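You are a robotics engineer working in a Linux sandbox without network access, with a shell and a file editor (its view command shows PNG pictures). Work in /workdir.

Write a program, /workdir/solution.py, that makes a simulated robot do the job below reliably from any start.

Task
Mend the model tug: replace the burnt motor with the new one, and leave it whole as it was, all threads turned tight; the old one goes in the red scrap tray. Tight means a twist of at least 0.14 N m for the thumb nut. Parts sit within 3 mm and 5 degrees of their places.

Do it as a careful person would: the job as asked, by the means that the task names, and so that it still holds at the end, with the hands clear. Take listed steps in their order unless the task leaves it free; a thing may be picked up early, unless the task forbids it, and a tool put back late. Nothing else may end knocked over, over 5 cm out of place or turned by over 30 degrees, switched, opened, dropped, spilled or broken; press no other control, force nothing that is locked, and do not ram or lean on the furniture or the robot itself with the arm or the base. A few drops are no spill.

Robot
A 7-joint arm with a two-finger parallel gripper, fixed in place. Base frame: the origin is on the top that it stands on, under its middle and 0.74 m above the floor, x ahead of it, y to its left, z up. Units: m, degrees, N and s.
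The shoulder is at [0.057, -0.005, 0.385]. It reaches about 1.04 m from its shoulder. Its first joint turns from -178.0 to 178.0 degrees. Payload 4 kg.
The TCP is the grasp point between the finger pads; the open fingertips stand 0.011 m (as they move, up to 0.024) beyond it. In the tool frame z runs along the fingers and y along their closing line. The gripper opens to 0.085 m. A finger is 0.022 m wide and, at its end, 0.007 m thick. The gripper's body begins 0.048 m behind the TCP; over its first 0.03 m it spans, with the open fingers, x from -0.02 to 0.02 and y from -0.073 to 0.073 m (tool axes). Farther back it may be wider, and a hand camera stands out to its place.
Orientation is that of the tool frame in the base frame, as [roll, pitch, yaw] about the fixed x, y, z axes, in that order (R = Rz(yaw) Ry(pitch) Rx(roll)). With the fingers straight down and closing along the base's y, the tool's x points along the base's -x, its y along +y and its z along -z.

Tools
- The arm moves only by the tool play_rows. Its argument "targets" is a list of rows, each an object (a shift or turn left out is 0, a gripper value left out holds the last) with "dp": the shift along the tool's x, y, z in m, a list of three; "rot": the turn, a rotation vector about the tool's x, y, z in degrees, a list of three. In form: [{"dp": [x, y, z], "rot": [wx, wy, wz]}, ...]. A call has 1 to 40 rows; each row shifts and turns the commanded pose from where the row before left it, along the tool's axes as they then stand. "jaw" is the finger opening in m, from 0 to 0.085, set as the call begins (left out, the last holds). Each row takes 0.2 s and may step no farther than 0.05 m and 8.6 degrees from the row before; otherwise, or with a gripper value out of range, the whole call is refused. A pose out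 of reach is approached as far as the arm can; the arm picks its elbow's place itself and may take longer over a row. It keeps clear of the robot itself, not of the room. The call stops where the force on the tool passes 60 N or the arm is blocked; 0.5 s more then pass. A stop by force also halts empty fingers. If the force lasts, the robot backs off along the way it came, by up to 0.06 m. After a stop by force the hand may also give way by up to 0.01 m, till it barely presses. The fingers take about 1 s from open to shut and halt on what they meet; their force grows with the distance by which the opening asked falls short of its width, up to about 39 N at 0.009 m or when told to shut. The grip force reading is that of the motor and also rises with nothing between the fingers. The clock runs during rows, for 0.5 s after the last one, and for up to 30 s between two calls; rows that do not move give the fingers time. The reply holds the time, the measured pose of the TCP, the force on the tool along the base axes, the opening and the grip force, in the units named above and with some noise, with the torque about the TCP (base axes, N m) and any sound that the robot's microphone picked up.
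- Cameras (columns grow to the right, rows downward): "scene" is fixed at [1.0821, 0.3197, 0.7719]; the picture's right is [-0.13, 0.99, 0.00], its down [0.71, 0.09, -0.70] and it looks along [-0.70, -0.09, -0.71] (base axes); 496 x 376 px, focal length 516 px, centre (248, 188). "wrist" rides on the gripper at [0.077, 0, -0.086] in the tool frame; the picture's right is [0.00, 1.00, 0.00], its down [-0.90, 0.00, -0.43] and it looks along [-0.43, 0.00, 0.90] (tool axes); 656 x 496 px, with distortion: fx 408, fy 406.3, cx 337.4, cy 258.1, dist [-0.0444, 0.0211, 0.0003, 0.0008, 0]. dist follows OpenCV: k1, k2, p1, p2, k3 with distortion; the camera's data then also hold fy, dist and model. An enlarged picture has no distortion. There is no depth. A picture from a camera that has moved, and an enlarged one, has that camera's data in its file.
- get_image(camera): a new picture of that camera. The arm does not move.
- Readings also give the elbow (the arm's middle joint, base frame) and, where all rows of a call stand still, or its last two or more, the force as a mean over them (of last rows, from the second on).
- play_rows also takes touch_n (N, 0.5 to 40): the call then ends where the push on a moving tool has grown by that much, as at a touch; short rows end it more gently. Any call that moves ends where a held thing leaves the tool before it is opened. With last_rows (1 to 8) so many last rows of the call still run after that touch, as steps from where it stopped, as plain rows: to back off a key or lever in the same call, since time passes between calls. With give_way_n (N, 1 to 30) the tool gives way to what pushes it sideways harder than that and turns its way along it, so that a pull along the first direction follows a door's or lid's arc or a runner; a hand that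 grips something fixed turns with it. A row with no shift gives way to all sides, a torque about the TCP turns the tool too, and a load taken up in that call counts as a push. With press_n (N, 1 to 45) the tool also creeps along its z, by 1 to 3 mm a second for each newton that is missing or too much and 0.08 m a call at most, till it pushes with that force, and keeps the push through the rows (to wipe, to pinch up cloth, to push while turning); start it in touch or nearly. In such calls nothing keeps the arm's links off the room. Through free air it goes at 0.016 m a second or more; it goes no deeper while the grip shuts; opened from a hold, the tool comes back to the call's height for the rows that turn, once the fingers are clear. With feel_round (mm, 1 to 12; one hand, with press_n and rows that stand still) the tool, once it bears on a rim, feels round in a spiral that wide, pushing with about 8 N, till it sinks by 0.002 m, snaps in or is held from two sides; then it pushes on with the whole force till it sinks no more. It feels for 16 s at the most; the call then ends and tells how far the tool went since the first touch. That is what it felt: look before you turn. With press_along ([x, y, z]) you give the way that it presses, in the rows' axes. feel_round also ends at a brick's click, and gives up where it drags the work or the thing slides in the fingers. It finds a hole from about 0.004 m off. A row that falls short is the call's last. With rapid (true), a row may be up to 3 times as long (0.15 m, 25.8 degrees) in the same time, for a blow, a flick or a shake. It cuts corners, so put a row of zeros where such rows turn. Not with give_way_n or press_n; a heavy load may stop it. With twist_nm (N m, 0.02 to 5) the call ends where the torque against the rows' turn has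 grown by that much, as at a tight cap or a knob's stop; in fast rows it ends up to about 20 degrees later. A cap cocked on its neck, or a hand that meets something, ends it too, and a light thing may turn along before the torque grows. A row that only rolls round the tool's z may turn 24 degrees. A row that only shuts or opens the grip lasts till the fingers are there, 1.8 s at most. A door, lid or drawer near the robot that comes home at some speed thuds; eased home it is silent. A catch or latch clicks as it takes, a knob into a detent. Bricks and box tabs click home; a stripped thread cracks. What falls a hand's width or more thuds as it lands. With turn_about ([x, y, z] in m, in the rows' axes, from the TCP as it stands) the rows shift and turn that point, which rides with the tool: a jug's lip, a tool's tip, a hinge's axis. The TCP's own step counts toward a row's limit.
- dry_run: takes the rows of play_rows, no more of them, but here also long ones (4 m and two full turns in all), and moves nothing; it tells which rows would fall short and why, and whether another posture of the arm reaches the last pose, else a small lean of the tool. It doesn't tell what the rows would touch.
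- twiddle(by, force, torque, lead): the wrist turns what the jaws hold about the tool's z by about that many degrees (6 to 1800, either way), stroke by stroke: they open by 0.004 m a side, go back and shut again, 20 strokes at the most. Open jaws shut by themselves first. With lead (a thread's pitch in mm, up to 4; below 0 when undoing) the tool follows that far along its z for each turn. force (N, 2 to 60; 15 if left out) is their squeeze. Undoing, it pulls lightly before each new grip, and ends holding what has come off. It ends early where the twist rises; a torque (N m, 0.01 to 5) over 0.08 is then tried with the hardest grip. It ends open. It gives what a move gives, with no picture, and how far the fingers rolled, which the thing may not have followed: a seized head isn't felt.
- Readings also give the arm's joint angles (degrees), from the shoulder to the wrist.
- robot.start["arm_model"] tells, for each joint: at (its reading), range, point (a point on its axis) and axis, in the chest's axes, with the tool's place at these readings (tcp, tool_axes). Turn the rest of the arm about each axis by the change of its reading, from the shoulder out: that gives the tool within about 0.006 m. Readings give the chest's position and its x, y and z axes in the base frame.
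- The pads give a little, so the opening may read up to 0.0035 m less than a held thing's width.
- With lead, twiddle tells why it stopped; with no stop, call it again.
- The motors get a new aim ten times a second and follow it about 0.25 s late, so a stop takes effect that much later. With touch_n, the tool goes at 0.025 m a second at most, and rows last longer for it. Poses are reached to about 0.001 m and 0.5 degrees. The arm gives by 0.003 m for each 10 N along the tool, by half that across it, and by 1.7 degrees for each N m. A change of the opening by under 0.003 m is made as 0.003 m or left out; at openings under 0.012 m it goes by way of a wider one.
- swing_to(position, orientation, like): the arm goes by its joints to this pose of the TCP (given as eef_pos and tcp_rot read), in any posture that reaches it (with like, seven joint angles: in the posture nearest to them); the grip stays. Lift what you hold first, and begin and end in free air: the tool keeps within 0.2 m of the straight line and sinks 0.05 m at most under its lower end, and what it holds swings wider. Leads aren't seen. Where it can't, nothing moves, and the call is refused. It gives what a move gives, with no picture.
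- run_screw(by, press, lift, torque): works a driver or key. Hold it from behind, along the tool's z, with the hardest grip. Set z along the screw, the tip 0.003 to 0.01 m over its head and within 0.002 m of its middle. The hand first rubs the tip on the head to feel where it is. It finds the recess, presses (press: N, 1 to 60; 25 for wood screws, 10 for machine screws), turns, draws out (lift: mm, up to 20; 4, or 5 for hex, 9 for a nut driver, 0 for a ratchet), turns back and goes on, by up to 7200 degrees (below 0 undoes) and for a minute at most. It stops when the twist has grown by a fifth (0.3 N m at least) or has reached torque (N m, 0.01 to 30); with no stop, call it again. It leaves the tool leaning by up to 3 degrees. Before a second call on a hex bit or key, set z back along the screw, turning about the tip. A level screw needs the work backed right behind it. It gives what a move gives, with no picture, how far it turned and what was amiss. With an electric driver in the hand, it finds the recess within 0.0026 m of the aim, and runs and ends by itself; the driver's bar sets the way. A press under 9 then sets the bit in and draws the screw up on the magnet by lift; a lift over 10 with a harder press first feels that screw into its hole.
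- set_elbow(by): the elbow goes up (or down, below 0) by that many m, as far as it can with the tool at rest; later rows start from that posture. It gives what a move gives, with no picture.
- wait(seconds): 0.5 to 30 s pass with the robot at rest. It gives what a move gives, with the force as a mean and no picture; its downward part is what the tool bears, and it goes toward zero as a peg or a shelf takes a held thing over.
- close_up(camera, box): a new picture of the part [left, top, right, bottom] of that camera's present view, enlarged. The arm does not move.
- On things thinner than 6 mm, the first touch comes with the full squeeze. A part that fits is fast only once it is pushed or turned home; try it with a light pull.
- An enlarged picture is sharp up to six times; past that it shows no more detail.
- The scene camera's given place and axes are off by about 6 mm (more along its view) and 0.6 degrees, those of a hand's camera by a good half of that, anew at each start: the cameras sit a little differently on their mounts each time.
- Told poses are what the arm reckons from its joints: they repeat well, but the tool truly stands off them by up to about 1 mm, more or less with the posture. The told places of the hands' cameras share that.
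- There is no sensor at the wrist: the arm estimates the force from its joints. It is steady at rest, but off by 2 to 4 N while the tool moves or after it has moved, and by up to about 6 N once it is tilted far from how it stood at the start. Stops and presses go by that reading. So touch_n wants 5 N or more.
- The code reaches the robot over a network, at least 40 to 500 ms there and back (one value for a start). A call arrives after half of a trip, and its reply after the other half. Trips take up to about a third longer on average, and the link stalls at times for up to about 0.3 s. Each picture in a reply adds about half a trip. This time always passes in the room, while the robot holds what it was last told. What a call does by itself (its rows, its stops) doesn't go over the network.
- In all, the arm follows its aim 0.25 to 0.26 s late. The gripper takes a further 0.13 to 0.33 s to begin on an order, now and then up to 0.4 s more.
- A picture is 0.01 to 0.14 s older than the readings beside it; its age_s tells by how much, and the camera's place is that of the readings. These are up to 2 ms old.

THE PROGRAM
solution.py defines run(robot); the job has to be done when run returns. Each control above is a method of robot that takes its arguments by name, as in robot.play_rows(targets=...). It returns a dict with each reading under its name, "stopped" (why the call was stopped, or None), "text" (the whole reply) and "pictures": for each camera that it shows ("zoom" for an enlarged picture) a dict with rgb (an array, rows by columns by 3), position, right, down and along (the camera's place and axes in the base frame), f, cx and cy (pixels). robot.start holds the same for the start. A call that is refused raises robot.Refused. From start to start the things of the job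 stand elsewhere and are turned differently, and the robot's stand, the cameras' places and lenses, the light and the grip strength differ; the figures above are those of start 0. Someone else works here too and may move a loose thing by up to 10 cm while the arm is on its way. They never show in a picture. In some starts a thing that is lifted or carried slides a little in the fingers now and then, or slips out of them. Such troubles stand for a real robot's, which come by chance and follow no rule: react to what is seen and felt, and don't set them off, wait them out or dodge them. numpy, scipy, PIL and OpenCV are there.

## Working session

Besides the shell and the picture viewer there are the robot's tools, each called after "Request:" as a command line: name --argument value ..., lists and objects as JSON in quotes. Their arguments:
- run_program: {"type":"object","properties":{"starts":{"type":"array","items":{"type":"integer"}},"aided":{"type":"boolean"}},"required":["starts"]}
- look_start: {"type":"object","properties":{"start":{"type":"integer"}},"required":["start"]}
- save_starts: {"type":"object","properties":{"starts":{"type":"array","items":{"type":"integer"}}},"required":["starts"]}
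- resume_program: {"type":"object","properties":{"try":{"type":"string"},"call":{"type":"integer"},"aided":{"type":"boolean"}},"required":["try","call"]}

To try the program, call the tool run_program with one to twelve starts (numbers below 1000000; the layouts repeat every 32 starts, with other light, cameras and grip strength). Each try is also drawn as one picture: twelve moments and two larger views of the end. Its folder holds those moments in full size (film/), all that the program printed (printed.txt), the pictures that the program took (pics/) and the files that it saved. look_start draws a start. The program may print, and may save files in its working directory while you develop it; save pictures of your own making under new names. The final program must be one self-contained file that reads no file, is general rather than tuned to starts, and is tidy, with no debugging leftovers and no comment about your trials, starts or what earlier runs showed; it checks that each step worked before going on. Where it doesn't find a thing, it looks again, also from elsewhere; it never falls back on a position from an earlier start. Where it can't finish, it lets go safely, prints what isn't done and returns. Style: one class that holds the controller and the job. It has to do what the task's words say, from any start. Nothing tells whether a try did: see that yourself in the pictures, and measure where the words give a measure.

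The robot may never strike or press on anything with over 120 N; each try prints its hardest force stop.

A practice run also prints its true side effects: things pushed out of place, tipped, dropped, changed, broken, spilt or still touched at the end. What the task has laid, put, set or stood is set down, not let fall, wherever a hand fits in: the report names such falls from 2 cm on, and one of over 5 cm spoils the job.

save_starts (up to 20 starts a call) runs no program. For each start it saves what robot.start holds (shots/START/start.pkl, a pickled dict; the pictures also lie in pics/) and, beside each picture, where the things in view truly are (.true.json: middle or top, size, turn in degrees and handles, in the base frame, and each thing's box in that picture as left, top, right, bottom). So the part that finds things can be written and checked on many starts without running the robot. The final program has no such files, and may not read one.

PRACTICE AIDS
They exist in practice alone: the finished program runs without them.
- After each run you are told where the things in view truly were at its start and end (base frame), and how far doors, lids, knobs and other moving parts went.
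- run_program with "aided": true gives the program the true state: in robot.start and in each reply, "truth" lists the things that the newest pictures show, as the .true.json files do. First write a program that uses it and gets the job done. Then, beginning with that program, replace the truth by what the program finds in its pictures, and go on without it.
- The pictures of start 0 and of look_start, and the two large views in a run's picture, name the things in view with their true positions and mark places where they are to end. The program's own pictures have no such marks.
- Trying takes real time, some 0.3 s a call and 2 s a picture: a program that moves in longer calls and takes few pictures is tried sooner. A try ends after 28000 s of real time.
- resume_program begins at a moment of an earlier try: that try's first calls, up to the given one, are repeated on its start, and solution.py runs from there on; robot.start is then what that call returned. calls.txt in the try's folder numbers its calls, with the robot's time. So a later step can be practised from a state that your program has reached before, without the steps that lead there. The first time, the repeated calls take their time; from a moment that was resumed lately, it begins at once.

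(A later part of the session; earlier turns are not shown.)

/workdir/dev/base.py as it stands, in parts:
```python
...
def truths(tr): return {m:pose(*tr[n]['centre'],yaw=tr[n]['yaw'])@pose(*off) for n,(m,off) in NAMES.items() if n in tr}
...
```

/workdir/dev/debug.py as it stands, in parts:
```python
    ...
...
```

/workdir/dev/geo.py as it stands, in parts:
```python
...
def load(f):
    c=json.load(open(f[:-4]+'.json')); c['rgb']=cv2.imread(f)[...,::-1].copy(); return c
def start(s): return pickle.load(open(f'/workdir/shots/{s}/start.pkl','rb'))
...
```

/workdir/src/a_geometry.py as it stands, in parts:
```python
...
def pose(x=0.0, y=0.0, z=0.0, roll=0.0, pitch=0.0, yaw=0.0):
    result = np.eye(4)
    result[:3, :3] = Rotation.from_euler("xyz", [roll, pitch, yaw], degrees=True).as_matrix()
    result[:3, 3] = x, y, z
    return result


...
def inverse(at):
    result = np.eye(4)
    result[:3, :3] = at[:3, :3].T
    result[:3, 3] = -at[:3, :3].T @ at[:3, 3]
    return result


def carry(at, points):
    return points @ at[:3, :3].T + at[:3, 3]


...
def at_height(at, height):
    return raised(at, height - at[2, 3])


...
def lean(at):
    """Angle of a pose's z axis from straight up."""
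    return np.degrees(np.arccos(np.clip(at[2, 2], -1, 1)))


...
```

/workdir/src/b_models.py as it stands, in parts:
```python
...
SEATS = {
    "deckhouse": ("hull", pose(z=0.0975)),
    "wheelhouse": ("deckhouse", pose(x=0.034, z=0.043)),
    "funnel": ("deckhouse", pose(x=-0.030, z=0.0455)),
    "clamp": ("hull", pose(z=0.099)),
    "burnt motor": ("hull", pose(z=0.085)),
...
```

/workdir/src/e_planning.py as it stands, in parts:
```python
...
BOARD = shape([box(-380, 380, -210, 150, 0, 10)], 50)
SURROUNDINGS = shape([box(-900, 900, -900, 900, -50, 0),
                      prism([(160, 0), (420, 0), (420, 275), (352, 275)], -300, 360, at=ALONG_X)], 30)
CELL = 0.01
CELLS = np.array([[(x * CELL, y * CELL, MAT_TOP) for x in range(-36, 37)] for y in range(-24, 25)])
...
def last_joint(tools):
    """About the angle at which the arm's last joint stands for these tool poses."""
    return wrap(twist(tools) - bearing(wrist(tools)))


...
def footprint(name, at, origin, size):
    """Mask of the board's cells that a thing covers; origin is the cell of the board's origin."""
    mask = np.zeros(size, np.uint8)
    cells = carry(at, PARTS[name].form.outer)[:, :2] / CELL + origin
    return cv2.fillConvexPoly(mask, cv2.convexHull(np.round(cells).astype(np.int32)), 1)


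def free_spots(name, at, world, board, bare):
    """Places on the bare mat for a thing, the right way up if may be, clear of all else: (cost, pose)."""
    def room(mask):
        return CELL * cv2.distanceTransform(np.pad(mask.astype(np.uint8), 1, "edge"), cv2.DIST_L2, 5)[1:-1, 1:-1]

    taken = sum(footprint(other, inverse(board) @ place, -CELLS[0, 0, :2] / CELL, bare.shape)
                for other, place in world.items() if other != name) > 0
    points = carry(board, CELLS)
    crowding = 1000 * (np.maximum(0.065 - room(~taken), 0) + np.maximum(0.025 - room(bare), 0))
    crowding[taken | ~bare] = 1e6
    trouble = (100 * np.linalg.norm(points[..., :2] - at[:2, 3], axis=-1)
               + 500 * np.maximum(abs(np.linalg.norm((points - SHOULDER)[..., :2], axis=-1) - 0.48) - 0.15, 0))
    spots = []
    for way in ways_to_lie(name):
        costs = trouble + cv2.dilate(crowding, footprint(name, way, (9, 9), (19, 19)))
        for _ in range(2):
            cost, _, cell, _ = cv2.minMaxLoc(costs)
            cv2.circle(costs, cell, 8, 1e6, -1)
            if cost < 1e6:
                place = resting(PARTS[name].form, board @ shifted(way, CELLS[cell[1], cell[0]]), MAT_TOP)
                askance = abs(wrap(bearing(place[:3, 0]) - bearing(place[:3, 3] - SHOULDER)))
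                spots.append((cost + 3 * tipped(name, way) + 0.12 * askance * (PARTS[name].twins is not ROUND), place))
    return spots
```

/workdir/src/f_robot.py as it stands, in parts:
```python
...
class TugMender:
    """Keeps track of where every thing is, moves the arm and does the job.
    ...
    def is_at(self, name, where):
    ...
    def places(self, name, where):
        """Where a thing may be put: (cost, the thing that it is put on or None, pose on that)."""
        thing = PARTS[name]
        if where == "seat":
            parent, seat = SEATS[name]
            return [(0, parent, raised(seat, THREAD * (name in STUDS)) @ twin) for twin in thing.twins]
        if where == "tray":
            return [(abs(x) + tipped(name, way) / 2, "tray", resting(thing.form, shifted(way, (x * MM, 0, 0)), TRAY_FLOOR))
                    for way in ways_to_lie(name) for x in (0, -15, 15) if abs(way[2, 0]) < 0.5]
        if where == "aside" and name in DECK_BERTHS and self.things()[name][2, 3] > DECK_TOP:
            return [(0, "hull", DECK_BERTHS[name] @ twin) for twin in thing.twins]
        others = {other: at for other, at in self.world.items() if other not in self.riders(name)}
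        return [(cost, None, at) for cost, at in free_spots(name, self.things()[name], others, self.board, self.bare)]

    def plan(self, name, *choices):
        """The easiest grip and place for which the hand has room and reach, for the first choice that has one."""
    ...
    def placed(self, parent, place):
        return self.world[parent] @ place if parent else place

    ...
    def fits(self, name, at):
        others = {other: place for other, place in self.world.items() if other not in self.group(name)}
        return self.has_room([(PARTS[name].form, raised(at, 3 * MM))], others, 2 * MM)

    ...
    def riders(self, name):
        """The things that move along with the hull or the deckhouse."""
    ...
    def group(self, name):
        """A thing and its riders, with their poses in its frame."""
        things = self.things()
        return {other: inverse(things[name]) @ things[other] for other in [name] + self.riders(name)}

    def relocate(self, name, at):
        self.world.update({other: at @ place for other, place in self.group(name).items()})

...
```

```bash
                    elif distance(at, self.world[name]) > 2 * MM:
                        self.relocate(name, at)

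    # ------------------------------------------------------------ moving

    def note(self, reply):
        if "eef_pos" in reply:
            self.reply = reply
            self.tool = pose(*reply["eef_pos"], *reply["tcp_rot"])
            self.opening, self.joint = reply["opening"], reply["joint angles"][6]
        return reply

    def play(self, rows, end, **options):
        """Plays rows that lead to a pose; tells whether a touch or twist that was watched for ended them."""
        for first in range(0, len(rows), 40):
            reply = self.note(self.robot.play_rows(targets=rows[first:first + 40], **options))
            stop = reply["stopped"]
            if stop:
                break
        astray = distance(self.tool, end) > 0.008 or turn_between(self.tool, end) > 5
        self.aim = self.tool if stop or astray else end
        if self.held and (self.opening < self.width - 0.004 or "left the tool" in (stop or "")):
            name = self.held
            self.let_go(self.width + 0.016)
            self.lose(name)
            self.note(self.robot.wait(seconds=1.5))
            raise InterruptedError(f"the {name} slipped out of the fingers")
        if stop and options.keys() & {"touch_n", "twist_nm"}:
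            return True
        if stop or astray:
            raise InterruptedError(stop or "the arm did not get there")
        return False

    def move(self, path, step=0.035, **options):
        return self.play(rows_along(self.aim, path, step, 8.0), path[-1], **options)

    def roll(self, angle, pitch=0.0, **options):
        """Turns the tool about its axis, following a thread of this pitch."""
        count, sink = int(abs(angle) / 24) + 1, pitch * angle / 360
        return self.play([{"dp": [0, 0, float(sink / count)], "rot": [0, 0, float(angle / count)]}] * count,
                         self.aim @ pose(z=sink, yaw=angle), **options)

    def set_jaw(self, opening):
        self.play([{}], self.aim, jaw=float(opening))

    def travel(self, target, opening=None):
        """Goes straight up, across no higher than it takes to clear everything, and straight down."""
        turn = abs(last_joint(target) - self.joint) + turn_between(self.aim, target) / 4
        way = between(self.aim, target, self.joint, int(max(distance(self.aim, target) / 0.03, turn / 15)) + 1)
        shapes = [(hand_shapes(round((opening or self.opening) / MM))[1], np.eye(4))]
        shapes += [(PARTS[name].form, at) for name, at in self.load.items()]
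        level = max(self.aim[2, 3], target[2, 3], 0.2 * bool(self.missing))
        for tool in way:
            while level < 0.36 and not self.has_room([(form, at_height(tool, level) @ at) for form, at in shapes],
                                                     self.world, 0.012):
                level += 0.005
        if level > self.aim[2, 3] + MM:
            self.move([at_height(self.aim, level)])
        self.move([at_height(tool, level) for tool in way], **({"jaw": float(opening)} if opening else {}))
        if level > target[2, 3] + MM:
            self.move([target])
        if opening and abs(self.opening - opening) > 0.003:
            self.set_jaw(opening)

    def align(self, target, times=3):
        """Steers by the measured pose till the tool stands at a target close by."""
        for _ in range(times):
            miss = target[:3, 3] - self.tool[:3, 3]
            if np.linalg.norm(miss * (1, 1, 0.5)) < 0.4 * MM and turn_between(target, self.tool) < 0.4:
                return
            self.move([self.aim @ inverse(self.tool) @ target], 0.01)

    def lower(self, level, forces, beyond=0.0):
        """Sinks by feel to a level, or a little beyond, pushing with each force in turn; returns what is left."""
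        for force in forces:
            left = self.tool[2, 3] - level
            if left < 1.2 * MM or not self.move([raised(self.aim, -left - beyond)], 0.003 if beyond else 0.005,
                                                touch_n=force):
                break
        return self.tool[2, 3] - level

    def lift(self, height, force):
        """Draws the held thing up; tells whether it is held back."""
        return self.move([raised(self.aim, height)], 0.003, touch_n=force)


def run(robot):
    TugMender(robot).run()
EOF
python - <<'EOF'
p='/workdir/src/c_vision.py'; s=open(p).read()
s=s.replace('''def find_tug(view, form):
    """The whole tug in a view from afar: (likeness, pose)."""
''','''def find_tug(view):
    """The whole tug in a view from afar: (likeness, pose)."""
    form = whole_tug(8, box(-200, 200, -110, 110, 0, 10, "mat", seen=False))
''')
s=s.replace('''def calibrate(views, form, at):
    """Finds how the hand camera sits on its mount, from views of one shape from several sides.

    Returns the camera's correction, the shape's pose and the misfit that is left (px).
    """
''','''def calibrate(views, at):
    """Finds how the hand camera sits on its mount, from views of the whole tug from several sides.

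    Returns the camera's correction, the tug's pose and the misfit that is left (px).
    """
''').replace("    guess = np.zeros(9)\n","    form, guess = whole_tug(4), np.zeros(9)\n")
s=s.replace('''    return (*unpack(guess), np.sqrt(np.mean(misfit(guess) ** 2)))''','''    return *unpack(guess), np.sqrt(np.mean(misfit(guess) ** 2))''')
open(p,'w').write(s)
p='/workdir/src/d_things.py'; s=open(p).read()
s=s.replace('''def seek(views, name, world, area):
    """Looks for a thing lying any way on any level, mostly within an area: all (likeness, pose)."""''','''def seek(views, name, world, area):
    """Looks for a thing lying any way on any level, mostly on a placed shape: all (likeness, pose)."""''').replace("cover(view, [area])","cover(view, [(*area, 0)])")
open(p,'w').write(s)
p='/workdir/src/f_robot.py'; s=open(p).read()
s=s.replace("seek([view], name, self.world, self.board))[1]","self.sightings([view], name, (BOARD, exact)))[1]")
s=s.replace('''            score, at = best(guess for guess in self.sightings([self.look_at(point, 0.2, joint)], name, self.board)
''','''            view = self.look_at(point, 0.2, joint)
            score, at = best(guess for guess in self.sightings([view], name, (BOARD, self.board))
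''')
s=s.replace('''            score, at = best(self.sightings(views, name, at) + self.sightings(views[::-1], name, at))
''','''            area = PARTS[name].form, at
            score, at = best(self.sightings(views, name, area) + self.sightings(views[::-1], name, area))
''')
s=s.replace("def sightings(self, views, name, near):\n        found = seek(views, name, self.world, near)","def sightings(self, views, name, area):\n        found = seek(views, name, self.world, area)")
s=s.replace("if name in SEATS and SEATS[name][0] in self.world:","if name in SEATS and SEATS[name][0] in self.world and self.seat_is_free(name):")
s=s.replace('''    def review(self''','''    def seat_is_free(self, name):
        return all(distance(at, self.seat_of(name)) > 0.004 for at in self.world.values())

    def review(self''')
open(p,'w').write(s)
p='/workdir/src/e_planning.py'; s=open(p).read()
s=s.replace("WRIST_BEHIND_TCP = 0.3095\n","WRIST_BEHIND_TCP = 0.3095\nHAND_CAMERA = np.array([0.077, 0.0, -0.086])\n")
open(p,'w').write(s)
EOF
cat > dev/debug.py <<'EOF'


# ======== DEV ONLY ========
import pickle, time, traceback
np.set_printoptions(precision=1, suppress=True, linewidth=200)
_F = open('detail.txt', 'w'); _LOG = []; _S = {}
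def det(*a): print('%6.1f' % _S['m'].reply['t'], *a, file=_F, flush=True)
def _rel(at):
    m = _S['m']; b = np.eye(4) if m.board is None else m.board
    if at is None: return None
    d = inverse(b) @ at
    return '(%.1f %.1f %.1f|%.1f %.1f %.1f)' % (*d[:3, 3] * 1000, *Rotation.from_matrix(d[:3, :3]).as_euler('xyz', degrees=True))
def _fmt(x):
    if isinstance(x, np.ndarray) and x.shape == (4, 4): return _rel(x)
    if isinstance(x, SimpleNamespace): return 'grip w%.0f c%.0f' % (x.width * 1000, getattr(x, 'cost', 0)) if hasattr(x, 'width') else '#%d' % x.n if hasattr(x, 'n') else '.'
    if isinstance(x, (float, np.floating)): return '%.4g' % x
    if isinstance(x, (tuple, list)): return '[' + ' '.join(str(_fmt(y)) for y in x[:4]) + ']'
    if isinstance(x, dict): return ''
    return x
_NAMES = {'tug deckhouse': ('deckhouse', (0, 0, -0.0045)), 'thumb nut': ('nut', (0, 0, 0)), 'blue motor clamp': ('clamp', (0, 0, 0)), 'new motor': ('new motor', (0.0055, 0, 0)), 'burnt motor': ('burnt motor', (0.0055, 0, 0)), 'tug hull': ('hull', (0, 0, -0.062))}
def _wrap(owner, name, extra=None):
    f = owner[name] if isinstance(owner, dict) else getattr(owner, name)
    def g(*a, **k):
        t = time.process_time(); b = a if isinstance(owner, dict) else a[1:]
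        try: r = f(*a, **k)
        except BaseException as e:
            det(name, *map(_fmt, b), '!!', repr(e)[:150]); raise
        t = time.process_time() - t
        det(name, *map(_fmt, b), '->', _fmt(sorted(r, key=lambda g: -g[0])[:3] if name == 'seek' else r), extra(_S['m']) if extra else '', 'cpu%.0f' % t if t > 1.5 else ''); return r
    if isinstance(owner, dict): owner[name] = g
    else: setattr(owner, name, g)
_look = TugMender.look
def _look2(m, camera='wrist'):
    r = m.note(m.robot.get_image(camera=camera)); real = m.robot
    m.robot = SimpleNamespace(get_image=lambda camera: r)
    try: v = _look(m, camera)
    finally: m.robot = real
    p = dict(r['pictures'][camera]); p['rgb'] = cv2.imencode('.png', p['rgb'])[1]; v.n = len(_LOG)
    _LOG.append(dict(tag='%.0f' % m.reply['t'], pic=p, p=m.tool[:3, 3], R=m.tool[:3, :3], o=m.opening, truth=r.get('truth'), things=m.things(), mount=m.mount, board=m.board, held=m.held))
    return v
TugMender.look = _look2
_note = TugMender.note
def _note2(m, r):
    _S['m'] = m; _note(m, r)
    if r.get('sound'): det('SOUND', r['sound'])
    if r.get('stopped') and 'as much as was asked' not in r['stopped']: det('STOP', r['stopped'][:120])
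    if 'out of reach, approached as far as the arm can' in r: det('SHORT', r['out of reach, approached as far as the arm can'])
    return r
TugMender.note = _note2
_roll = TugMender.roll
def _roll2(m, angle, *a, **k):
    r = _roll(m, angle, *a, **k)
    if angle == 15: _S.setdefault('seq', []).append('%.1f:%.2f' % (m.opening * 1000, m.reply['moment'][2]))
    return r
TugMender.roll = _roll2
for n in ('track', 'track_held', 'seek', 'find_tug', 'calibrate'): _wrap(globals(), n)
for n in ('plan', 'pick', 'put', 'see_nut', 'unscrew', 'locate', 'bring', 'lift', 'take_up'): _wrap(TugMender, n)
_wrap(TugMender, 'lower', lambda m: str(m.reply['wrist_force']))
_wrap(TugMender, 'tighten', lambda m: ' '.join(_S.pop('seq', [])))
_wrap(TugMender, 'travel', lambda m: 'j7 %.0f pred %.0f' % (m.joint, last_joint(m.tool)))
_reach = TugMender.reaches
def _reach2(m, tools):
    r = _reach(m, tools)
    if not r: det('unreachable', _fmt(tools))
    return r
TugMender.reaches = _reach2
def run(robot):
    m = TugMender(robot)
    try: (scenario(m) if 'scenario' in globals() else m.run())
    except Exception: traceback.print_exc(limit=-4)
    finally: pickle.dump(_LOG, open('log.pkl', 'wb')); print('t', m.reply['t'], 'pics', len(_LOG))
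EOF
cat > tools/build.sh <<'EOF'
#!/bin/sh
# build.sh [dev [scenario.py]]
cd /workdir && cat src/[a-f]_*.py > solution.py
if [ "$1" = dev ]; then cat dev/debug.py $2 >> solution.py; fi
python -m py_compile solution.py && rm -rf __pycache__
EOF
chmod +x tools/build.sh; sed -i 's/\[a-d\]_/[a-f]_/' dev/base.py; tools/build.sh dev; wc -l solution.py
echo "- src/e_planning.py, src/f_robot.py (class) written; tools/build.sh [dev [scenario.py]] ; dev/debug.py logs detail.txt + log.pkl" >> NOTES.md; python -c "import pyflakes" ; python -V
```

```text
1639 solution.py
Python 3.13.15Traceback (most recent call last):
  File "<string>", line 1, in <module>
    import pyflakes
ModuleNotFoundError: No module named 'pyflakes'
```

```bash
cd /workdir && cat > dev/mock.py <<'EOF'
exec(open('/workdir/dev/base.py').read())
def layout(s):
    T=json.load(open(glob.glob(f'/workdir/shots/{s}/pics/*scene.true.json')[0])); T=T if isinstance(T,list) else T.get('things',T)
    return truths({t['name']:t for t in T if 'centre' in t})
def mender(s):
    st=geo.start(s); R=SimpleNamespace(start=st,Refused=KeyError); m=TugMender(R); tr=layout(s)
    H=at_height(tr['deckhouse'],0); m.board=H; m.world={'hull':H}
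    for n,(p,seat) in SEATS.items():
        if n!='new motor': m.world[n]=m.world[p]@seat
    m.world['tray']=H@pose(.235,.05); m.world['new motor']=tr.get('new motor',H@pose(-.2,-.09,.02,yaw=50))
    m.fixtures+=[(BOARD,H),(SURROUNDINGS,H)]
    m.bare=(abs(CELLS[...,0])<.37)&(CELLS[...,1]>-.205)&(CELLS[...,1]<.145)&~((abs(CELLS[...,0])<.13)&(abs(CELLS[...,1])<.06))
    m.reaches=lambda t:True; m.aim=m.tool=H@pose(z=.2,roll=180); m.joint=last_joint(m.tool)
    return m
def rel(m,at):
    d=inverse(m.board)@at; return '(%.0f %.0f %.0f|%.0f %.0f %.0f)'%(*d[:3,3]*1000,*Rotation.from_matrix(d[:3,:3]).as_euler('xyz',degrees=True))
def bring(m,name,where,out):
    for k in range(6):
        if m.is_at(name,where): return
        t=time.time(); g,parent,place=m.plan(name,where,'mat'); a=m.world[name]@g.at; P=m.placed(parent,place); b=P@g.at
        out.append('%s>%s w%.0f t%.0f/%.0f j%.0f/%.0f%s'%(name[:5],rel(m,P) if not parent else parent,g.width*1000,180-lean(a),180-lean(b),last_joint(a),last_joint(b),' %.0fs'%(time.time()-t) if time.time()-t>1.5 else ''))
        m.relocate(name,P)
    out.append('LOOP')
if __name__=='__main__' and len(sys.argv)>1: exec(sys.argv[1])
EOF
time python dev/mock.py "
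for s in range(32):
    m=mender(s); out=[]
    try:
        for n,w in [('deckhouse','aside'),('fore nut','aside'),('aft nut','aside'),('clamp','aside'),('burnt motor','tray'),('new motor','seat'),('clamp','seat'),('fore nut','seat'),('aft nut','seat'),('deckhouse','seat')]:
            o=[]; bring(m,n,w,o)
            if s==0 or (w!='seat' and 'nut' not in n) or 'motor' in n: out+=o
    except RuntimeError as e: out.append('FAIL '+str(e))
    print(s,' '.join(out).replace('|0 0 ','|').replace('|-0 0 ','|').replace('|0 -0 ','|').replace(' t0/0',''),flush=True)
" 2>&1 | sed -e 's/ w[0-9]* j[-0-9]*\/[-0-9]*//2g' | cut -c1-330
```

```text
0 deckh>(0 -150 36|0) w58 j12/28 fore >hull aft n>hull clamp>(20 120 14|0) burnt>tray new m>hull clamp>hull fore >hull aft n>hull deckh>hull
1 deckh>(0 -150 36|0) w58 j18/33 clamp>(0 120 14|0) burnt>tray new m>hull
2 deckh>(0 -150 36|0) w58 j0/17 clamp>(-180 -140 14|0) burnt>tray w24 t8/8 j0/-4 new m>hull
3 deckh>(0 -150 36|0) w58 j4/20 clamp>(0 120 14|0) burnt>tray w24 t8/8 j4/-1 new m>(-210 -110 20|-120) new m>hull
4 deckh>(0 -150 36|0) w58 j18/33 clamp>(0 120 14|0) burnt>tray new m>hull
5 deckh>(0 -150 36|0) w58 j5/23 clamp>(0 120 14|0) burnt>tray new m>hull w24 t8/8 j150/6
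6 deckh>(0 -150 36|0) w58 j6/23 clamp>(0 120 14|0) burnt>tray new m>hull w24 t8/8 j0/-173
7 deckh>(0 -150 36|0) w58 j0/18 clamp>(-180 -160 14|0) burnt>tray new m>hull
8 deckh>(0 -150 36|0) w58 j16/31 clamp>(0 120 14|0) burnt>tray new m>hull w24 t8/8 j41/15
9 deckh>(0 -150 36|0) w58 j9/25 clamp>(0 120 14|0) burnt>tray w24 t8/8 j10/3 new m>hull
10 deckh>(0 -150 36|0) w58 j12/28 clamp>(50 120 14|0) burnt>tray new m>(-90 120 20|0) new m>hull
11 deckh>(0 -150 36|0) w58 j5/23 clamp>(0 120 14|0) burnt>tray new m>hull w24 t8/8 j62/5
12 deckh>(0 -150 36|0) w58 j18/33 clamp>(0 120 14|0) burnt>tray new m>hull
13 deckh>(0 -150 36|0) w58 j12/28 clamp>(0 120 14|0) burnt>tray new m>hull
14 deckh>(90 -150 36|0) w58 j12/24 clamp>(0 120 14|0) burnt>tray new m>hull w24 t8/8 j-142/11
15 deckh>(0 -150 36|0) w58 j5/23 clamp>(0 120 14|0) burnt>tray new m>hull
16 deckh>(0 -150 36|0) w58 j18/33 clamp>(0 120 14|0) burnt>tray new m>hull
17 deckh>(0 -150 36|0) w58 j12/28 clamp>(-180 -140 14|0) burnt>tray new m>(-50 120 20|0) new m>hull
18 deckh>(0 -150 36|0) w58 j4/20 clamp>(0 120 14|0) burnt>tray w24 t8/8 j4/-1 new m>hull
19 deckh>(0 -150 36|0) w58 j9/25 clamp>(0 120 14|0) burnt>tray w24 t8/8 j10/3 new m>hull
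20 deckh>(0 -150 36|0) w58 j4/20 clamp>(0 120 14|0) burnt>tray w24 t8/8 j4/-1 new m>hull
21 deckh>(0 -150 36|0) w58 j6/23 clamp>(0 120 14|0) burnt>tray new m>hull w24 t8/8 j56/6
22 deckh>(0 -150 36|0) w58 j5/23 clamp>(0 120 14|0) burnt>tray new m>hull
23 deckh>(0 -150 36|0) w58 j12/28 clamp>(70 120 14|0) burnt>tray new m>hull
24 deckh>(0 -150 36|0) w58 j4/20 clamp>(0 120 14|0) burnt>tray w24 t8/8 j4/-1 new m>hull
25 deckh>(0 -150 36|0) w58 j12/28 clamp>(30 120 14|0) burnt>tray new m>hull
26 deckh>(0 -150 36|0) w58 j5/23 clamp>(0 120 14|0) burnt>tray new m>hull w24 t8/8 j-27/5
27 deckh>(0 -150 36|0) w58 j9/25 clamp>(-180 -140 14|0) burnt>tray w24 t8/8 j10/3 new m>(-10 120 20|0) w51 t8/8 j-71/91 new m>hull
28 deckh>(0 -150 36|0) w58 j9/25 clamp>(0 120 14|0) burnt>tray w24 t8/8 j10/3 new m>hull
29 deckh>(0 -150 36|0) w58 j9/25 clamp>(-180 -140 14|0) burnt>tray w24 t8/8 j10/3 new m>(-40 120 20|0) new m>hull
30 deckh>(0 -150 36|0) w58 j12/28 clamp>(0 120 14|0) burnt>tray new m>hull
31 deckh>(20 -150 36|0) w58 j12/27 clamp>(0 120 14|0) burnt>tray new m>hull
real	0m20.603s
user	0m26.542s
sys	0m0.076s
```

```bash
cd /workdir && python - <<'EOF'
p='/workdir/src/e_planning.py'; s=open(p).read()
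a=s.index('    def room(mask):'); b=s.index('    trouble = ')
s=s[:a]+'''    def want_of_room(blocked, wanted):
        room = CELL * cv2.distanceTransform((blocked == 0).astype(np.uint8), cv2.DIST_L2, 5)
        return np.where(blocked, 1e6, 1000 * np.maximum(wanted - room, 0))

    crowding = want_of_room(~bare, 0.025) + sum(
        want_of_room(footprint(other, inverse(board) @ place, -CELLS[0, 0, :2] / CELL, bare.shape),
                     0.05 if other == "hull" else 0.065) for other, place in world.items())
    points = carry(board, CELLS)
'''+s[b:]
open(p,'w').write(s)
p='/workdir/src/f_robot.py'; s=open(p).read()
s=s.replace("if other not in self.riders(name)}\n        return [(cost, None","if other not in self.group(name)}\n        return [(cost, None")
open(p,'w').write(s)
EOF
python dev/mock.py "
for s in (0,2,3,27):
    m=mender(s); out=[]
    for n,w in [('deckhouse','aside'),('fore nut','aside'),('aft nut','aside'),('clamp','aside'),('burnt motor','tray'),('new motor','seat')]: bring(m,n,w,out)
    print(s,[o for o in out if '(' in o])
"; tools/build.sh dev
```

```text
0 ['deckh>(0 -140 36|0 0 -15) w58 t0/0 j12/12', 'clamp>(-190 -110 14|0 0 0) w44 t0/0 j12/37']
2 ['deckh>(0 -140 36|0 0 -15) w58 t0/0 j0/1', 'clamp>(-190 -110 14|0 0 0) w44 t0/0 j0/19']
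3 ['deckh>(0 -140 36|0 0 -15) w58 t0/0 j4/4', 'clamp>(-180 100 14|0 0 15) w44 t0/0 j4/4', 'new m>(-210 -110 20|0 0 -120) w51 t0/0 j-55/-5']
27 ['deckh>(0 -140 36|0 0 -15) w58 t0/0 j9/9', 'clamp>(-180 110 14|0 0 0) w44 t0/0 j9/-5', 'new m>(-10 110 20|0 0 0) w51 t8/8 j-71/92']
```

Request:
run_program --starts '[53,44]' --aided true

```text
start 53: the program ran to its end; ended at 675 s after 426 calls; force stops 0; side effects: none; picture: runs/022_start53/film.png
truly, at the start (base frame, m): new motor middle [0.238, 0.162, 0.02], turned 109.0 degrees; tug deckhouse middle [0.426, 0.295, 0.102], turned 45.0 degrees; tug wheelhouse middle [0.45, 0.319, 0.143], turned 45.0 degrees; yellow funnel middle [0.405, 0.274, 0.143], turned 45.0 degrees; tug tray top [0.557, 0.496, 0.014], turned 45.0 degrees; tug hull middle [0.426, 0.295, 0.062], turned 45.0 degrees; tug repair board middle [0.448, 0.274, 0.005], turned 45.0 degrees; red scrap tray middle [0.557, 0.496, 0.021], turned 45.0 degrees
truly, at the end (base frame, m): blue motor clamp middle [0.426, 0.295, 0.099], turned 45.0 degrees; tug deckhouse middle [0.525, 0.196, 0.04], turned 30.0 degrees; tug wheelhouse middle [0.554, 0.213, 0.081], turned 30.0 degrees; yellow funnel middle [0.499, 0.181, 0.081], turned 30.0 degrees; thumb nut middle [0.367, 0.233, 0.079], turned 144.0 degrees; thumb nut middle [0.487, 0.356, 0.079], turned 93.0 degrees; burnt motor middle [0.552, 0.492, 0.024], turned 45.0 degrees; tug tray top [0.557, 0.497, 0.014], turned 45.0 degrees; tug hull middle [0.426, 0.295, 0.062], turned 45.0 degrees; tug repair board middle [0.447, 0.274, 0.005], turned 45.0 degrees; leaflet middle [0.268, 0.527, 0.133], turned 49.0 degrees; red scrap tray middle [0.557, 0.497, 0.021], turned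 45.0 degrees
Trying again: the tug is not where it seemed to be.
Trying again: the clamp is not where it was.
Trying again: the clamp stops 20 mm short of its place.
Trying again: the arm did not get there.
Trying again: the arm did not get there.
Trying again: the hull is not where it was.
Trying again: the arm did not get there.
Trying again: the clamp stops 17 mm short of its place.
Trying again: the clamp stops 15 mm short of its place.
Stopped: there is no way to move the fore nut. Not done: screw the fore nut on; screw the aft nut on; tighten the nuts; put the deckhouse back
t 674.7 pics 80

start 44: the program ran to its end; ended at 821 s after 553 calls; force stops 0; side effects: none; picture: runs/022_start44/film.png
truly, at the start (base frame, m): new motor middle [0.273, -0.194, 0.02], turned -11.0 degrees; tug deckhouse middle [0.51, -0.143, 0.102], turned 0.0 degrees; tug wheelhouse middle [0.544, -0.143, 0.143], turned 0.0 degrees; yellow funnel middle [0.48, -0.143, 0.143], turned 0.0 degrees; tug tray top [0.745, -0.093, 0.014], turned 0.0 degrees; tug hull middle [0.51, -0.143, 0.062], turned 0.0 degrees
truly, at the end (base frame, m): new motor middle [0.273, -0.194, 0.02], turned -11.0 degrees; blue motor clamp middle [0.421, -0.034, 0.014], turned 0.0 degrees; tug deckhouse middle [0.51, -0.283, 0.04], turned -15.0 degrees; tug wheelhouse middle [0.543, -0.292, 0.081], turned -15.0 degrees; yellow funnel middle [0.481, -0.275, 0.081], turned -15.0 degrees; thumb nut middle [0.424, -0.144, 0.079], turned 99.0 degrees; thumb nut middle [0.596, -0.143, 0.079], turned 158.0 degrees; burnt motor middle [0.635, -0.044, 0.02], turned 0.0 degrees; tug tray top [0.745, -0.093, 0.014], turned 0.0 degrees; red scrap tray middle [0.745, -0.093,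 0.021], turned 0.0 degrees; tug hull middle [0.51, -0.144, 0.062], turned 0.0 degrees; leaflet middle [0.473, 0.128, 0.133], turned 1.0 degrees; tug repair board middle [0.51, -0.173, 0.005], turned 0.0 degrees
Trying again: the tray is not where it was.
Trying again: the arm did not get there.
Trying again: the tray is not where it was.
Trying again: the burnt motor is not where it was.
Trying again: the tray is not where it was.
Trying again: the tray is not where it was.
Trying again: the tray is not where it was.
Trying again: the tray is not where it was.
Trying again: the tray is not where it was.
Stopped: the burnt motor would not go to its place. Not done: lay the burnt motor in the tray; put the new motor in; put the clamp back; screw the fore nut on; screw the aft nut on; tighten the nuts; put the deckhouse back
t 821.2 pics 111
```

```bash
cd /workdir && cut -c1-200 runs/022_start53/detail.txt | grep -vE "see_nut|track #[0-9]+ hull" | head -150
```

```text
   0.0 find_tug #0 -> [0.7319 (423.5 298.9 0.0|0.0 -0.0 46.0)]  cpu3
   9.4 travel (0.0 0.0 320.0|180.0 0.0 0.0) 0.085 -> None j7 4 pred 7 
   9.4 find_tug #1 -> [0.4656 (10.2 -5.3 -0.0|-0.0 0.0 -1.1)]  cpu3
   9.4 find_tug #2 -> [0.7262 (-0.4 -0.3 0.0|0.0 0.0 -0.1)]  cpu2
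  16.3 travel (0.0 -0.0 320.0|180.0 0.0 0.0) 0.085 -> None j7 4 pred 7 
  16.3 find_tug #3 -> [0.647 (2.8 -4.9 0.0|-0.0 0.0 -0.7)]  cpu3
  24.4 travel (2.8 -4.9 215.0|180.0 -0.0 -80.7) -> None j7 -66 pred -73 
  30.5 travel (2.8 -4.9 215.0|-180.0 0.0 79.3) -> None j7 65 pred 86 
  33.8 travel (2.8 -4.9 215.0|180.0 0.0 -0.7) -> None j7 -0 pred 6 
  33.8 calibrate [#3 #4 #5 #6] (2.8 -4.9 0.0|-0.0 0.0 -0.7) -> [(-509.7 95.6 2.6|-0.1 -0.3 -45.9) (-0.1 -3.9 0.0|-0.0 0.0 -1.0) 0.3695]  cpu2
  33.8 track #2 tray (236.3 50.9 1.0|0.0 -0.0 1.1)  -> [0.4975 (236.6 51.0 1.0|0.0 -0.0 1.1)]  
  33.8 track #2 tray (251.8 66.7 0.1|-0.0 -0.0 90.6)  -> [0.3506 (252.0 66.7 0.1|-0.0 -0.0 90.8)]  
  33.8 track #2 tray (238.4 53.4 -0.1|0.0 -0.0 -4.2)  -> [0.4987 (238.4 51.8 -0.1|0.0 -0.0 1.1)]  
  33.8 track #2 tray (239.2 43.3 0.4|0.0 -0.0 13.0)  -> [0.4955 (237.3 51.4 0.4|0.0 -0.0 1.2)]  
  33.8 track #2 tray (235.4 53.4 -0.7|-0.0 -0.0 108.0)  -> [0.3333 (251.4 65.6 -0.7|-0.0 -0.0 94.9)]  
  33.8 track #2 tray (235.4 46.2 -0.3|-0.0 0.0 121.9)  -> [0.2831 (235.7 46.8 -0.3|-0.0 0.0 121.8)]  
  33.8 track #2 tray (231.8 28.5 0.7|-0.0 -0.0 30.8)  -> [0.2801 (232.7 29.2 0.7|0.0 -0.0 31.2)]  
  33.8 track #2 tray (235.0 49.5 0.5|-0.0 -0.0 61.5)  -> [0.3015 (236.3 49.9 0.5|-0.0 -0.0 63.9)]  
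  33.8 track #2 tray (243.5 62.6 0.1|0.0 -0.0 -26.2)  -> [0.4403 (238.2 54.4 0.1|0.0 -0.0 -3.8)]  
  33.8 track #2 tray (235.5 33.0 -0.4|0.0 -0.0 -41.2)  -> [0.2725 (231.8 34.9 -0.4|0.0 -0.0 -46.9)]  
  33.8 track #2 tray (242.8 20.1 0.0|-0.0 -0.0 46.4)  -> [0.2396 (241.1 23.1 0.0|-0.0 -0.0 48.6)]  
  33.8 seek [#2] tray  [. (0.0 0.0 0.0|0.0 0.0 0.0)] -> [[0.4987 (238.4 51.8 -0.1|0.0 -0.0 1.1)] [0.4975 (236.6 51.0 1.0|0.0 -0.0 1.1)] [0.4955 (237.3 51.4 0.4|0.0 -0.0 1.2)]]  
  33.8 track #3 tray (-89.6 -1.9 -0.0|0.0 -0.0 0.1)  -> [0 (-89.6 -1.9 -0.0|0.0 -0.0 0.1)]  
  33.8 track #3 tray (-82.8 -2.1 0.3|-0.0 -0.0 95.1)  -> [0.04847 (-69.6 4.6 0.3|-0.0 -0.0 90.3)]  
  33.8 track #3 tray (-94.6 -12.6 -0.3|0.0 -0.0 -17.7)  -> [0.02048 (-98.0 -12.0 -0.3|0.0 -0.0 -13.3)]  
  33.8 track #3 tray (-112.7 7.8 -0.2|0.0 -0.0 14.7)  -> [0.03616 (-107.0 7.7 -0.2|0.0 -0.0 14.9)]  
  33.8 track #3 tray (-111.5 5.2 -1.0|-0.0 -0.0 74.0)  -> [0.03095 (-107.4 -8.5 -1.0|-0.0 -0.0 89.5)]  
  33.8 track #3 tray (-126.2 -10.1 -1.0|-0.0 -0.0 104.7)  -> [0.02627 (-113.5 -7.1 -1.0|-0.0 -0.0 103.7)]  
  33.8 track #3 tray (-118.3 -9.2 -0.3|0.0 -0.0 -28.8)  -> [0.02299 (-118.0 -9.7 -0.3|0.0 -0.0 -29.0)]  
  33.8 track #3 tray (-121.7 2.2 -0.2|-0.0 -0.0 60.5)  -> [0.02482 (-121.3 2.5 -0.2|-0.0 -0.0 60.5)]  
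  33.8 track #3 tray (-105.5 -0.3 -1.5|-0.0 -0.0 45.3)  -> [0.03296 (-114.5 -1.4 -1.5|-0.0 -0.0 36.9)]  
  33.8 seek [#3] tray  [. (0.0 0.0 0.0|0.0 0.0 0.0)] -> [[0.04847 (-69.6 4.6 0.3|-0.0 -0.0 90.3)] [0.03616 (-107.0 7.7 -0.2|0.0 -0.0 14.9)] [0.03296 (-114.5 -1.4 -1.5|-0.0 -0.0 36.9)]]  
  33.8 seek [#2] new motor  [. (0.0 0.0 0.0|0.0 0.0 0.0)] -> [[0.7249 (-224.5 43.1 21.8|90.0 -0.0 62.5)] [0.7129 (-223.2 45.3 19.9|-0.0 -0.0 62.5)] [0.5763 (-208.0 70.8 21.8|90.0 0.0 -122.0)]]  cpu2
  33.8 seek [#3] new motor  [. (0.0 0.0 0.0|0.0 0.0 0.0)] -> [[0.6816 (-224.6 43.9 19.9|-0.0 -0.0 63.9)] [0.5171 (-231.3 44.7 11.8|90.0 -0.0 63.8)] [0.4969 (41.6 19.8 114.8|90.0 -0.0 -0.5)]]  cpu3
  47.0 travel (203.7 51.7 196.8|-180.0 -10.0 0.2) 0.085 -> None j7 -5 pred 0 
  47.0 track #7 tray (234.3 50.1 -0.6|0.0 -0.0 0.1)  -> [0.5731 (234.4 54.2 -0.6|0.0 -0.0 -0.0)]  
  47.0 track #7 tray (221.0 32.3 3.0|-0.0 -0.0 90.6)  -> [0.3843 (220.9 32.3 3.0|-0.0 -0.0 90.1)]  
  47.0 track #7 tray (219.9 68.9 0.4|-0.0 -0.0 89.6)  -> [0.3122 (220.0 68.9 0.4|-0.0 -0.0 89.9)]  
  47.0 track #7 tray (231.7 54.0 0.8|-0.0 -0.0 28.8)  -> [0.3162 (235.4 53.9 0.8|0.0 -0.0 16.1)]  
  47.0 track #7 tray (232.1 40.5 -0.2|0.0 -0.0 -28.8)  -> [0.2888 (235.5 54.8 -0.2|0.0 -0.0 -16.7)]  
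  47.0 track #7 tray (227.4 57.0 0.7|-0.0 -0.0 105.0)  -> [0.28 (219.3 68.1 0.7|-0.0 -0.0 91.3)]  
  47.0 track #7 tray (236.8 37.7 2.0|-0.0 -0.0 103.8)  -> [0.3096 (222.9 36.3 2.0|-0.0 -0.0 94.9)]  
  47.0 track #7 tray (226.6 40.4 0.1|-0.0 -0.0 75.6)  -> [0.3483 (219.1 33.1 0.1|-0.0 -0.0 89.3)]  
  47.0 track #7 tray (235.2 57.0 -3.2|-0.0 -0.0 59.9)  -> [0.2772 (235.0 57.1 -3.2|-0.0 -0.0 59.9)]  
  47.0 track #7 tray (231.8 46.2 -3.1|-0.0 0.0 121.8)  -> [0.2971 (231.5 46.1 -3.1|-0.0 0.0 122.5)]  
  47.0 track #7 tray (234.8 50.9 -1.8|0.0 -0.0 -29.7)  -> [0.3116 (233.2 49.5 -1.8|0.0 -0.0 -17.7)]  
  47.0 track #7 tray (227.6 50.4 -2.0|-0.0 -0.0 75.2)  -> [0.2802 (227.5 50.5 -2.0|-0.0 -0.0 75.3)]  
  47.0 seek [#7] tray  [. (0.0 0.0 0.0|0.0 0.0 0.0)] -> [[0.5731 (234.4 54.2 -0.6|0.0 -0.0 -0.0)] [0.3843 (220.9 32.3 3.0|-0.0 -0.0 90.1)] [0.3483 (219.1 33.1 0.1|-0.0 -0.0 89.3)]]  cpu2
  54.1 travel (234.4 54.2 141.0|180.0 -0.0 50.4) 0.085 -> None j7 45 pred 50 
  60.4 travel (234.4 54.2 141.0|-180.0 -0.0 -49.6) 0.085 -> None j7 -51 pred -50 
  60.4 track #8 tray (237.2 50.8 -0.5|0.0 0.0 0.0)  -> [0.4885 (237.2 50.8 -0.5|0.0 0.0 0.1)]  
  60.4 track #8 tray (226.4 50.2 5.3|0.0 -0.0 0.1)  -> [0.4552 (236.3 52.6 5.3|-0.0 -0.0 -0.0)]  
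  60.4 track #8 tray (230.2 61.2 0.6|0.0 -0.0 14.8)  -> [0.4458 (237.6 51.3 0.6|0.0 -0.0 0.8)]  
  60.4 track #8 tray (222.7 68.8 4.7|-0.0 -0.0 89.9)  -> [0.3178 (222.5 68.9 4.7|-0.0 0.0 90.2)]  
  60.4 track #8 tray (228.7 58.0 -0.3|0.0 -0.0 -15.1)  -> [0.4847 (237.2 50.7 -0.3|0.0 -0.0 -0.3)]  
  60.4 track #8 tray (239.7 66.4 2.0|-0.0 -0.0 105.9)  -> [0.2797 (247.1 67.6 2.0|-0.0 -0.0 94.2)]  
  60.4 track #8 tray (232.7 60.1 1.3|-0.0 -0.0 74.3)  -> [0.2642 (222.1 68.4 1.3|-0.0 -0.0 87.3)]  
  60.4 track #8 tray (233.1 71.5 0.5|-0.0 -0.0 30.0)  -> [0.2949 (229.8 57.1 0.5|-0.0 -0.0 16.5)]  
  60.4 track #8 tray (229.5 61.8 -0.7|-0.0 -0.0 120.2)  -> [0.2457 (229.4 61.8 -0.7|-0.0 -0.0 119.7)]  
  60.4 track #8 tray (239.4 58.9 0.5|0.0 -0.0 -28.8)  -> [0.2947 (240.8 57.4 0.5|0.0 -0.0 -16.7)]  
  60.4 track #8 tray (216.9 62.5 0.3|-0.0 -0.0 44.1)  -> [0.2354 (230.7 64.3 0.3|-0.0 -0.0 32.0)]  
  60.4 track #8 tray (227.9 58.2 0.4|0.0 -0.0 -44.9)  -> [0.2464 (228.3 58.2 0.4|0.0 -0.0 -45.0)]  
  60.4 seek [#8 #9] tray  [. (234.4 54.2 -0.6|0.0 -0.0 -0.0)] -> [[0.4885 (237.2 50.8 -0.5|0.0 0.0 0.1)] [0.4847 (237.2 50.7 -0.3|0.0 -0.0 -0.3)] [0.4552 (236.3 52.6 5.3|-0.0 -0.0 -0.0)]]  cpu2
  60.4 track #9 tray (244.6 50.5 -2.0|0.0 -0.0 0.1)  -> [0.4561 (234.5 50.6 -2.0|-0.0 0.0 0.0)]  
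  60.4 track #9 tray (238.3 32.4 4.6|-0.0 0.0 90.4)  -> [0.3715 (252.4 32.4 4.6|0.0 0.0 90.1)]  
  60.4 track #9 tray (238.3 45.1 -0.1|0.0 -0.0 -13.9)  -> [0.4308 (234.9 49.8 -0.1|0.0 -0.0 -1.0)]  
  60.4 track #9 tray (217.2 40.0 -3.1|-0.0 -0.0 89.4)  -> [0.2827 (217.0 35.9 -3.1|-0.0 -0.0 88.6)]  
  60.4 track #9 tray (229.4 27.3 2.3|-0.0 -0.0 75.9)  -> [0.344 (221.4 33.3 2.3|-0.0 -0.0 89.9)]  
  60.4 track #9 tray (251.7 45.5 -4.3|-0.0 -0.0 75.4)  -> [0.2792 (248.9 37.5 -4.3|-0.0 -0.0 87.6)]  
  60.4 track #9 tray (252.3 45.0 -2.5|-0.0 -0.0 103.8)  -> [0.3078 (252.5 35.7 -2.5|-0.0 -0.0 91.4)]  
  60.4 track #9 tray (245.3 43.0 -0.2|0.0 -0.0 14.6)  -> [0.3739 (236.1 50.7 -0.2|0.0 -0.0 2.4)]  
  60.4 track #9 tray (238.8 37.9 0.6|-0.0 -0.0 59.8)  -> [0.2462 (226.6 32.6 0.6|-0.0 -0.0 72.0)]  
  60.4 track #9 tray (237.7 52.4 -1.4|-0.0 -0.0 29.9)  -> [0.265 (238.4 44.1 -1.4|0.0 -0.0 17.5)]  
  60.4 track #9 tray (238.9 30.4 1.2|0.0 -0.0 -29.5)  -> [0.2684 (230.7 41.5 1.2|0.0 -0.0 -17.4)]  
  60.4 track #9 tray (235.4 54.7 0.4|-0.0 -0.0 120.0)  -> [0.2453 (235.6 54.5 0.4|-0.0 -0.0 120.2)]  
  60.4 seek [#9 #8] tray  [. (234.4 54.2 -0.6|0.0 -0.0 -0.0)] -> [[0.4561 (234.5 50.6 -2.0|-0.0 0.0 0.0)] [0.4308 (234.9 49.8 -0.1|0.0 -0.0 -1.0)] [0.3739 (236.1 50.7 -0.2|0.0 -0.0 2.4)]]  cpu2
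  60.4 locate tray -> None  cpu7
  70.4 travel (-224.5 43.1 221.8|-180.0 -0.0 -1.5) 0.085 -> None j7 -8 pred 0 
  70.4 seek [#10] new motor  [. (0.0 0.0 0.0|0.0 0.0 0.0)] -> [[0.7816 (-225.1 43.5 19.9|-0.0 -0.0 63.9)] [0.6069 (-332.5 -215.3 21.8|90.0 0.0 -180.0)] [0.5789 (-225.0 43.8 21.8|90.0 -0.0 64.2)]]  cpu
  77.8 travel (-210.3 43.1 103.9|-172.3 6.4 49.1) 0.085 -> None j7 21 pred 50 
  84.1 travel (-210.3 43.1 103.9|172.3 6.4 -51.8) 0.085 -> None j7 -53 pred -50 
  84.1 seek [#11 #12] new motor  [. (-225.1 43.5 19.9|-0.0 -0.0 63.9)] -> [[0.7577 (-225.3 43.7 19.9|-0.0 -0.0 63.7)] [0.4498 (-224.6 43.3 19.0|105.4 0.6 63.5)] [0.411 (-385.1 -89.3 19.9|-0.0 -0.0 89.
  84.1 seek [#12 #11] new motor  [. (-225.1 43.5 19.9|-0.0 -0.0 63.9)] -> [[0.7577 (-225.3 43.7 19.9|-0.0 -0.0 63.7)] [0.62 (-162.9 155.7 19.9|0.0 -0.0 0.6)] [0.6179 (-163.1 153.5 21.8|90.0 -0.0 1.4)]
  84.1 locate new motor -> None  cpu10
  84.1 plan deckhouse aside mat -> [grip w58 c0 None (-0.0 -140.0 35.5|0.0 0.0 -15.0)]  
  95.0 travel (-0.0 -0.0 197.7|180.0 -0.0 -0.0) 0.074 -> None j7 -5 pred 6 
  95.0 track #13 deckhouse (-0.3 -0.0 97.5|0.0 -0.0 -0.1)  -> [0.918 (-0.4 0.1 97.5|0.0 -0.0 0.1)]  
 101.9 lower 0.1211 [10 10] -> 0.0009323 [-0.4, -0.3, 1.5] 
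 106.5 track #14 deckhouse (-0.4 0.1 97.5|0.0 -0.0 0.1)  -> [0.8005 (-0.8 0.3 97.5|0.0 -0.0 -0.0)]  
 106.5 take_up deckhouse -> None  
 108.7 lift 0.015 14 -> False  
 108.7 pick deckhouse grip w58 c0 -> None  
 112.6 travel (-0.4 -140.6 83.6|-180.0 -0.0 -14.9) -> None j7 -4 pred 7 
 113.4 lower 0.0836 [8 8] -> 0.0001 [0.8, 1.0, 0.4] 
 113.4 track_held #15 deckhouse (0.2 -140.2 60.6|0.0 -0.0 -14.8)  -> [0.8199 (0.6 -140.3 60.4|-0.0 -0.2 -14.8)]  
 117.6 lower 0.05884 [7 7] 0.004 -> -0.0001411 [-2.1, -1.3, 1.0] 
 120.3 track #16 deckhouse (-0.0 -140.0 35.5|0.0 0.0 -15.0)  -> [0.9513 (-0.7 -139.6 35.5|-0.0 -0.0 -14.9)]  
 120.3 track #16 wheelhouse (32.2 -148.3 78.5|-0.0 -0.0 -14.9)  -> [0.7969 (32.3 -147.9 78.5|0.0 -0.0 -14.9)]  
 120.3 track #16 funnel (-29.7 -131.9 81.0|-0.0 -0.0 -14.9)  -> [0.8523 (-29.7 -131.8 81.0|-0.0 0.0 -14.9)]  
 120.3 put deckhouse None (-0.0 -140.0 35.5|0.0 0.0 -15.0) -> None  
 120.3 bring deckhouse aside -> None  
 120.3 bring wheelhouse seat -> None  
 120.3 bring funnel seat -> None  
 127.7 travel (39.7 12.9 167.3|180.0 0.0 -161.6) 0.033 -> None j7 -136 pred -158 
 131.0 lower 0.1326 [10 10] -> 0.0001141 [-0.8, 1.7, 1.0] 
 232.2 take_up fore nut -> None  
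 233.5 lift 0.008 7 -> False  
 233.5 unscrew fore nut -> None  cpu2
 233.5 plan fore nut aside mat -> [grip w20 c0 hull (-449.6 30.9 79.0|0.0 -0.0 -44.9)]  
 249.2 travel (85.6 -0.6 128.0|179.8 0.2 -154.2) -> None j7 -151 pred -149 
 250.1 lower 0.128 [8 8] -> -0.001 [1.0, 0.8, 0.9] 
 250.1 track_held #25 fore nut (84.7 0.2 103.0|-0.0 0.3 -0.1)  -> [0.822 (85.8 -0.3 103.9|-0.4 1.0 -0.1)]  
 254.4 lower 0.1021 [7 7] 0.004 -> 0.0001108 [0.4, 0.3, 1.7] 
 256.9 track #26 fore nut (86.0 0.2 79.0|-0.0 0.0 -0.1)  -> [0.8182 (86.2 0.4 79.0|-0.0 0.0 -0.1)]  
 256.9 put fore nut hull (-449.6 30.9 79.0|0.0 -0.0 -44.9) -> None  
 256.9 bring fore nut aside -> None  cpu3
 259.9 travel (-40.0 -12.7 167.3|180.0 0.0 -165.7) 0.033 -> None j7 -156 pred -157 
 263.5 lower 0.1325 [10 10] -> -0.0004603 [-0.3, -0.9, 0.7] 
 362.6 take_up aft nut -> None  
 363.8 lift 0.008 7 -> False  
 363.8 unscrew aft nut -> None  cpu2
 363.8 plan aft nut aside mat -> [grip w20 c0 hull (-571.4 152.4 79.0|0.0 -0.0 0.1)]  
 377.8 travel (-85.1 -0.3 128.6|-179.6 0.4 -103.3) -> None j7 -111 pred -95 
 378.6 lower 0.1286 [8 8] -> -0.0005 [0.7, 0.8, -0.1] 
 378.6 track_held #35 aft nut (-87.0 -0.4 103.5|-0.1 -0.2 45.7)  -> [0.6156 (-85.9 0.4 106.3|1.0 -2.0 45.7)]  
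 382.9 lower 0.1008 [7 7] 0.004 -> 0.0003106 [0.2, 1.9, 1.6] 
 385.0 track #36 aft nut (-85.8 -0.8 79.0|-0.0 0.0 45.3)  -> [0.7531 (-85.8 -2.1 79.0|-0.0 0.0 45.3)]  
 385.0 put aft nut hull (-571.4 152.4 79.0|0.0 -0.0 0.1) -> None  
 385.0 bring aft nut aside -> None  cpu3
 385.0 plan clamp aside mat -> [grip w44 c0 None (-190.0 -130.0 14.0|0.0 0.0 0.0)]  
 391.2 travel (0.2 -0.3 153.6|180.0 -0.0 0.3) 0.06 -> None j7 -28 pred 7 
 391.2 track #37 clamp (-0.7 -0.1 99.0|-0.0 0.0 0.3)  -> [0.9072 (-0.5 -0.1 99.0|-0.0 0.0 0.4)]  
 396.5 lower 0.1186 [10 10] -> -0.000139 [0.2, 0.9, 1.2] 
 398.6 track #38 clamp (-0.5 -0.1 99.0|-0.0 0.0 0.4)  -> [0.7833 (-0.2 0.4 99.0|-0.0 0.0 0.4)]  
 398.6 take_up clamp -> None  
 400.6 lift 0.015 14 -> False  
 400.6 pick clamp grip w44 c0 -> None  
 405.3 travel (-190.7 -130.5 58.5|-180.0 0.2 0.4) -> None j7 -32 pred 33 
 405.3 lower 0.05855 [8 8] -> -0.0009489 [0.9, 0.8, 1.2] 
 405.3 track_held #39 clamp (-189.4 -130.2 38.1|0.1 0.0 0.0)  -> [0.7167 (-190.1 -129.6 38.0|0.3 0.1 -0.0)]  
 409.2 lower 0.03366 [7 7] 0.004 -> -0.000257 [0.2, 0.1, 1.6] 
 411.7 track #40 clamp (-190.0 -130.0 14.0|0.0 0.0 0.0)  -> [0.8869 (-190.4 -130.2 14.0|0.0 -0.0 -0.0)]  
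 411.7 put clamp None (-190.0 -130.0 14.0|0.0 0.0 0.0) -> None  
 411.7 plan clamp aside mat -> [grip w44 c0 None (-190.0 -130.0 14.0|0.0 0.0 0.0)]  
 414.0 travel (-190.4 -130.2 68.6|-180.0 -0.0 -0.1) 0.06 -> None j7 -32 pred 33 
 414.0 track #41 clamp (-190.4 -130.2 14.0|0.0 -0.0 -0.0)  -> [0.8819 (-190.4 -130.1 14.0|0.0 -0.0 -0.1)]  
 418.9 lower 0.03351 [10 10] -> 8.53e-05 [-0.8, 0.1, 0.8] 
 420.9 track #42 clamp (-190.4 -130.1 14.0|0.0 -0.0 -0.1)  -> [0.6011 (-190.5 -129.3 14.0|0.0 -0.0 -0.1)]  
 420.9 take_up clamp -> None  
 422.9 lift 0.015 14 -> False  
```

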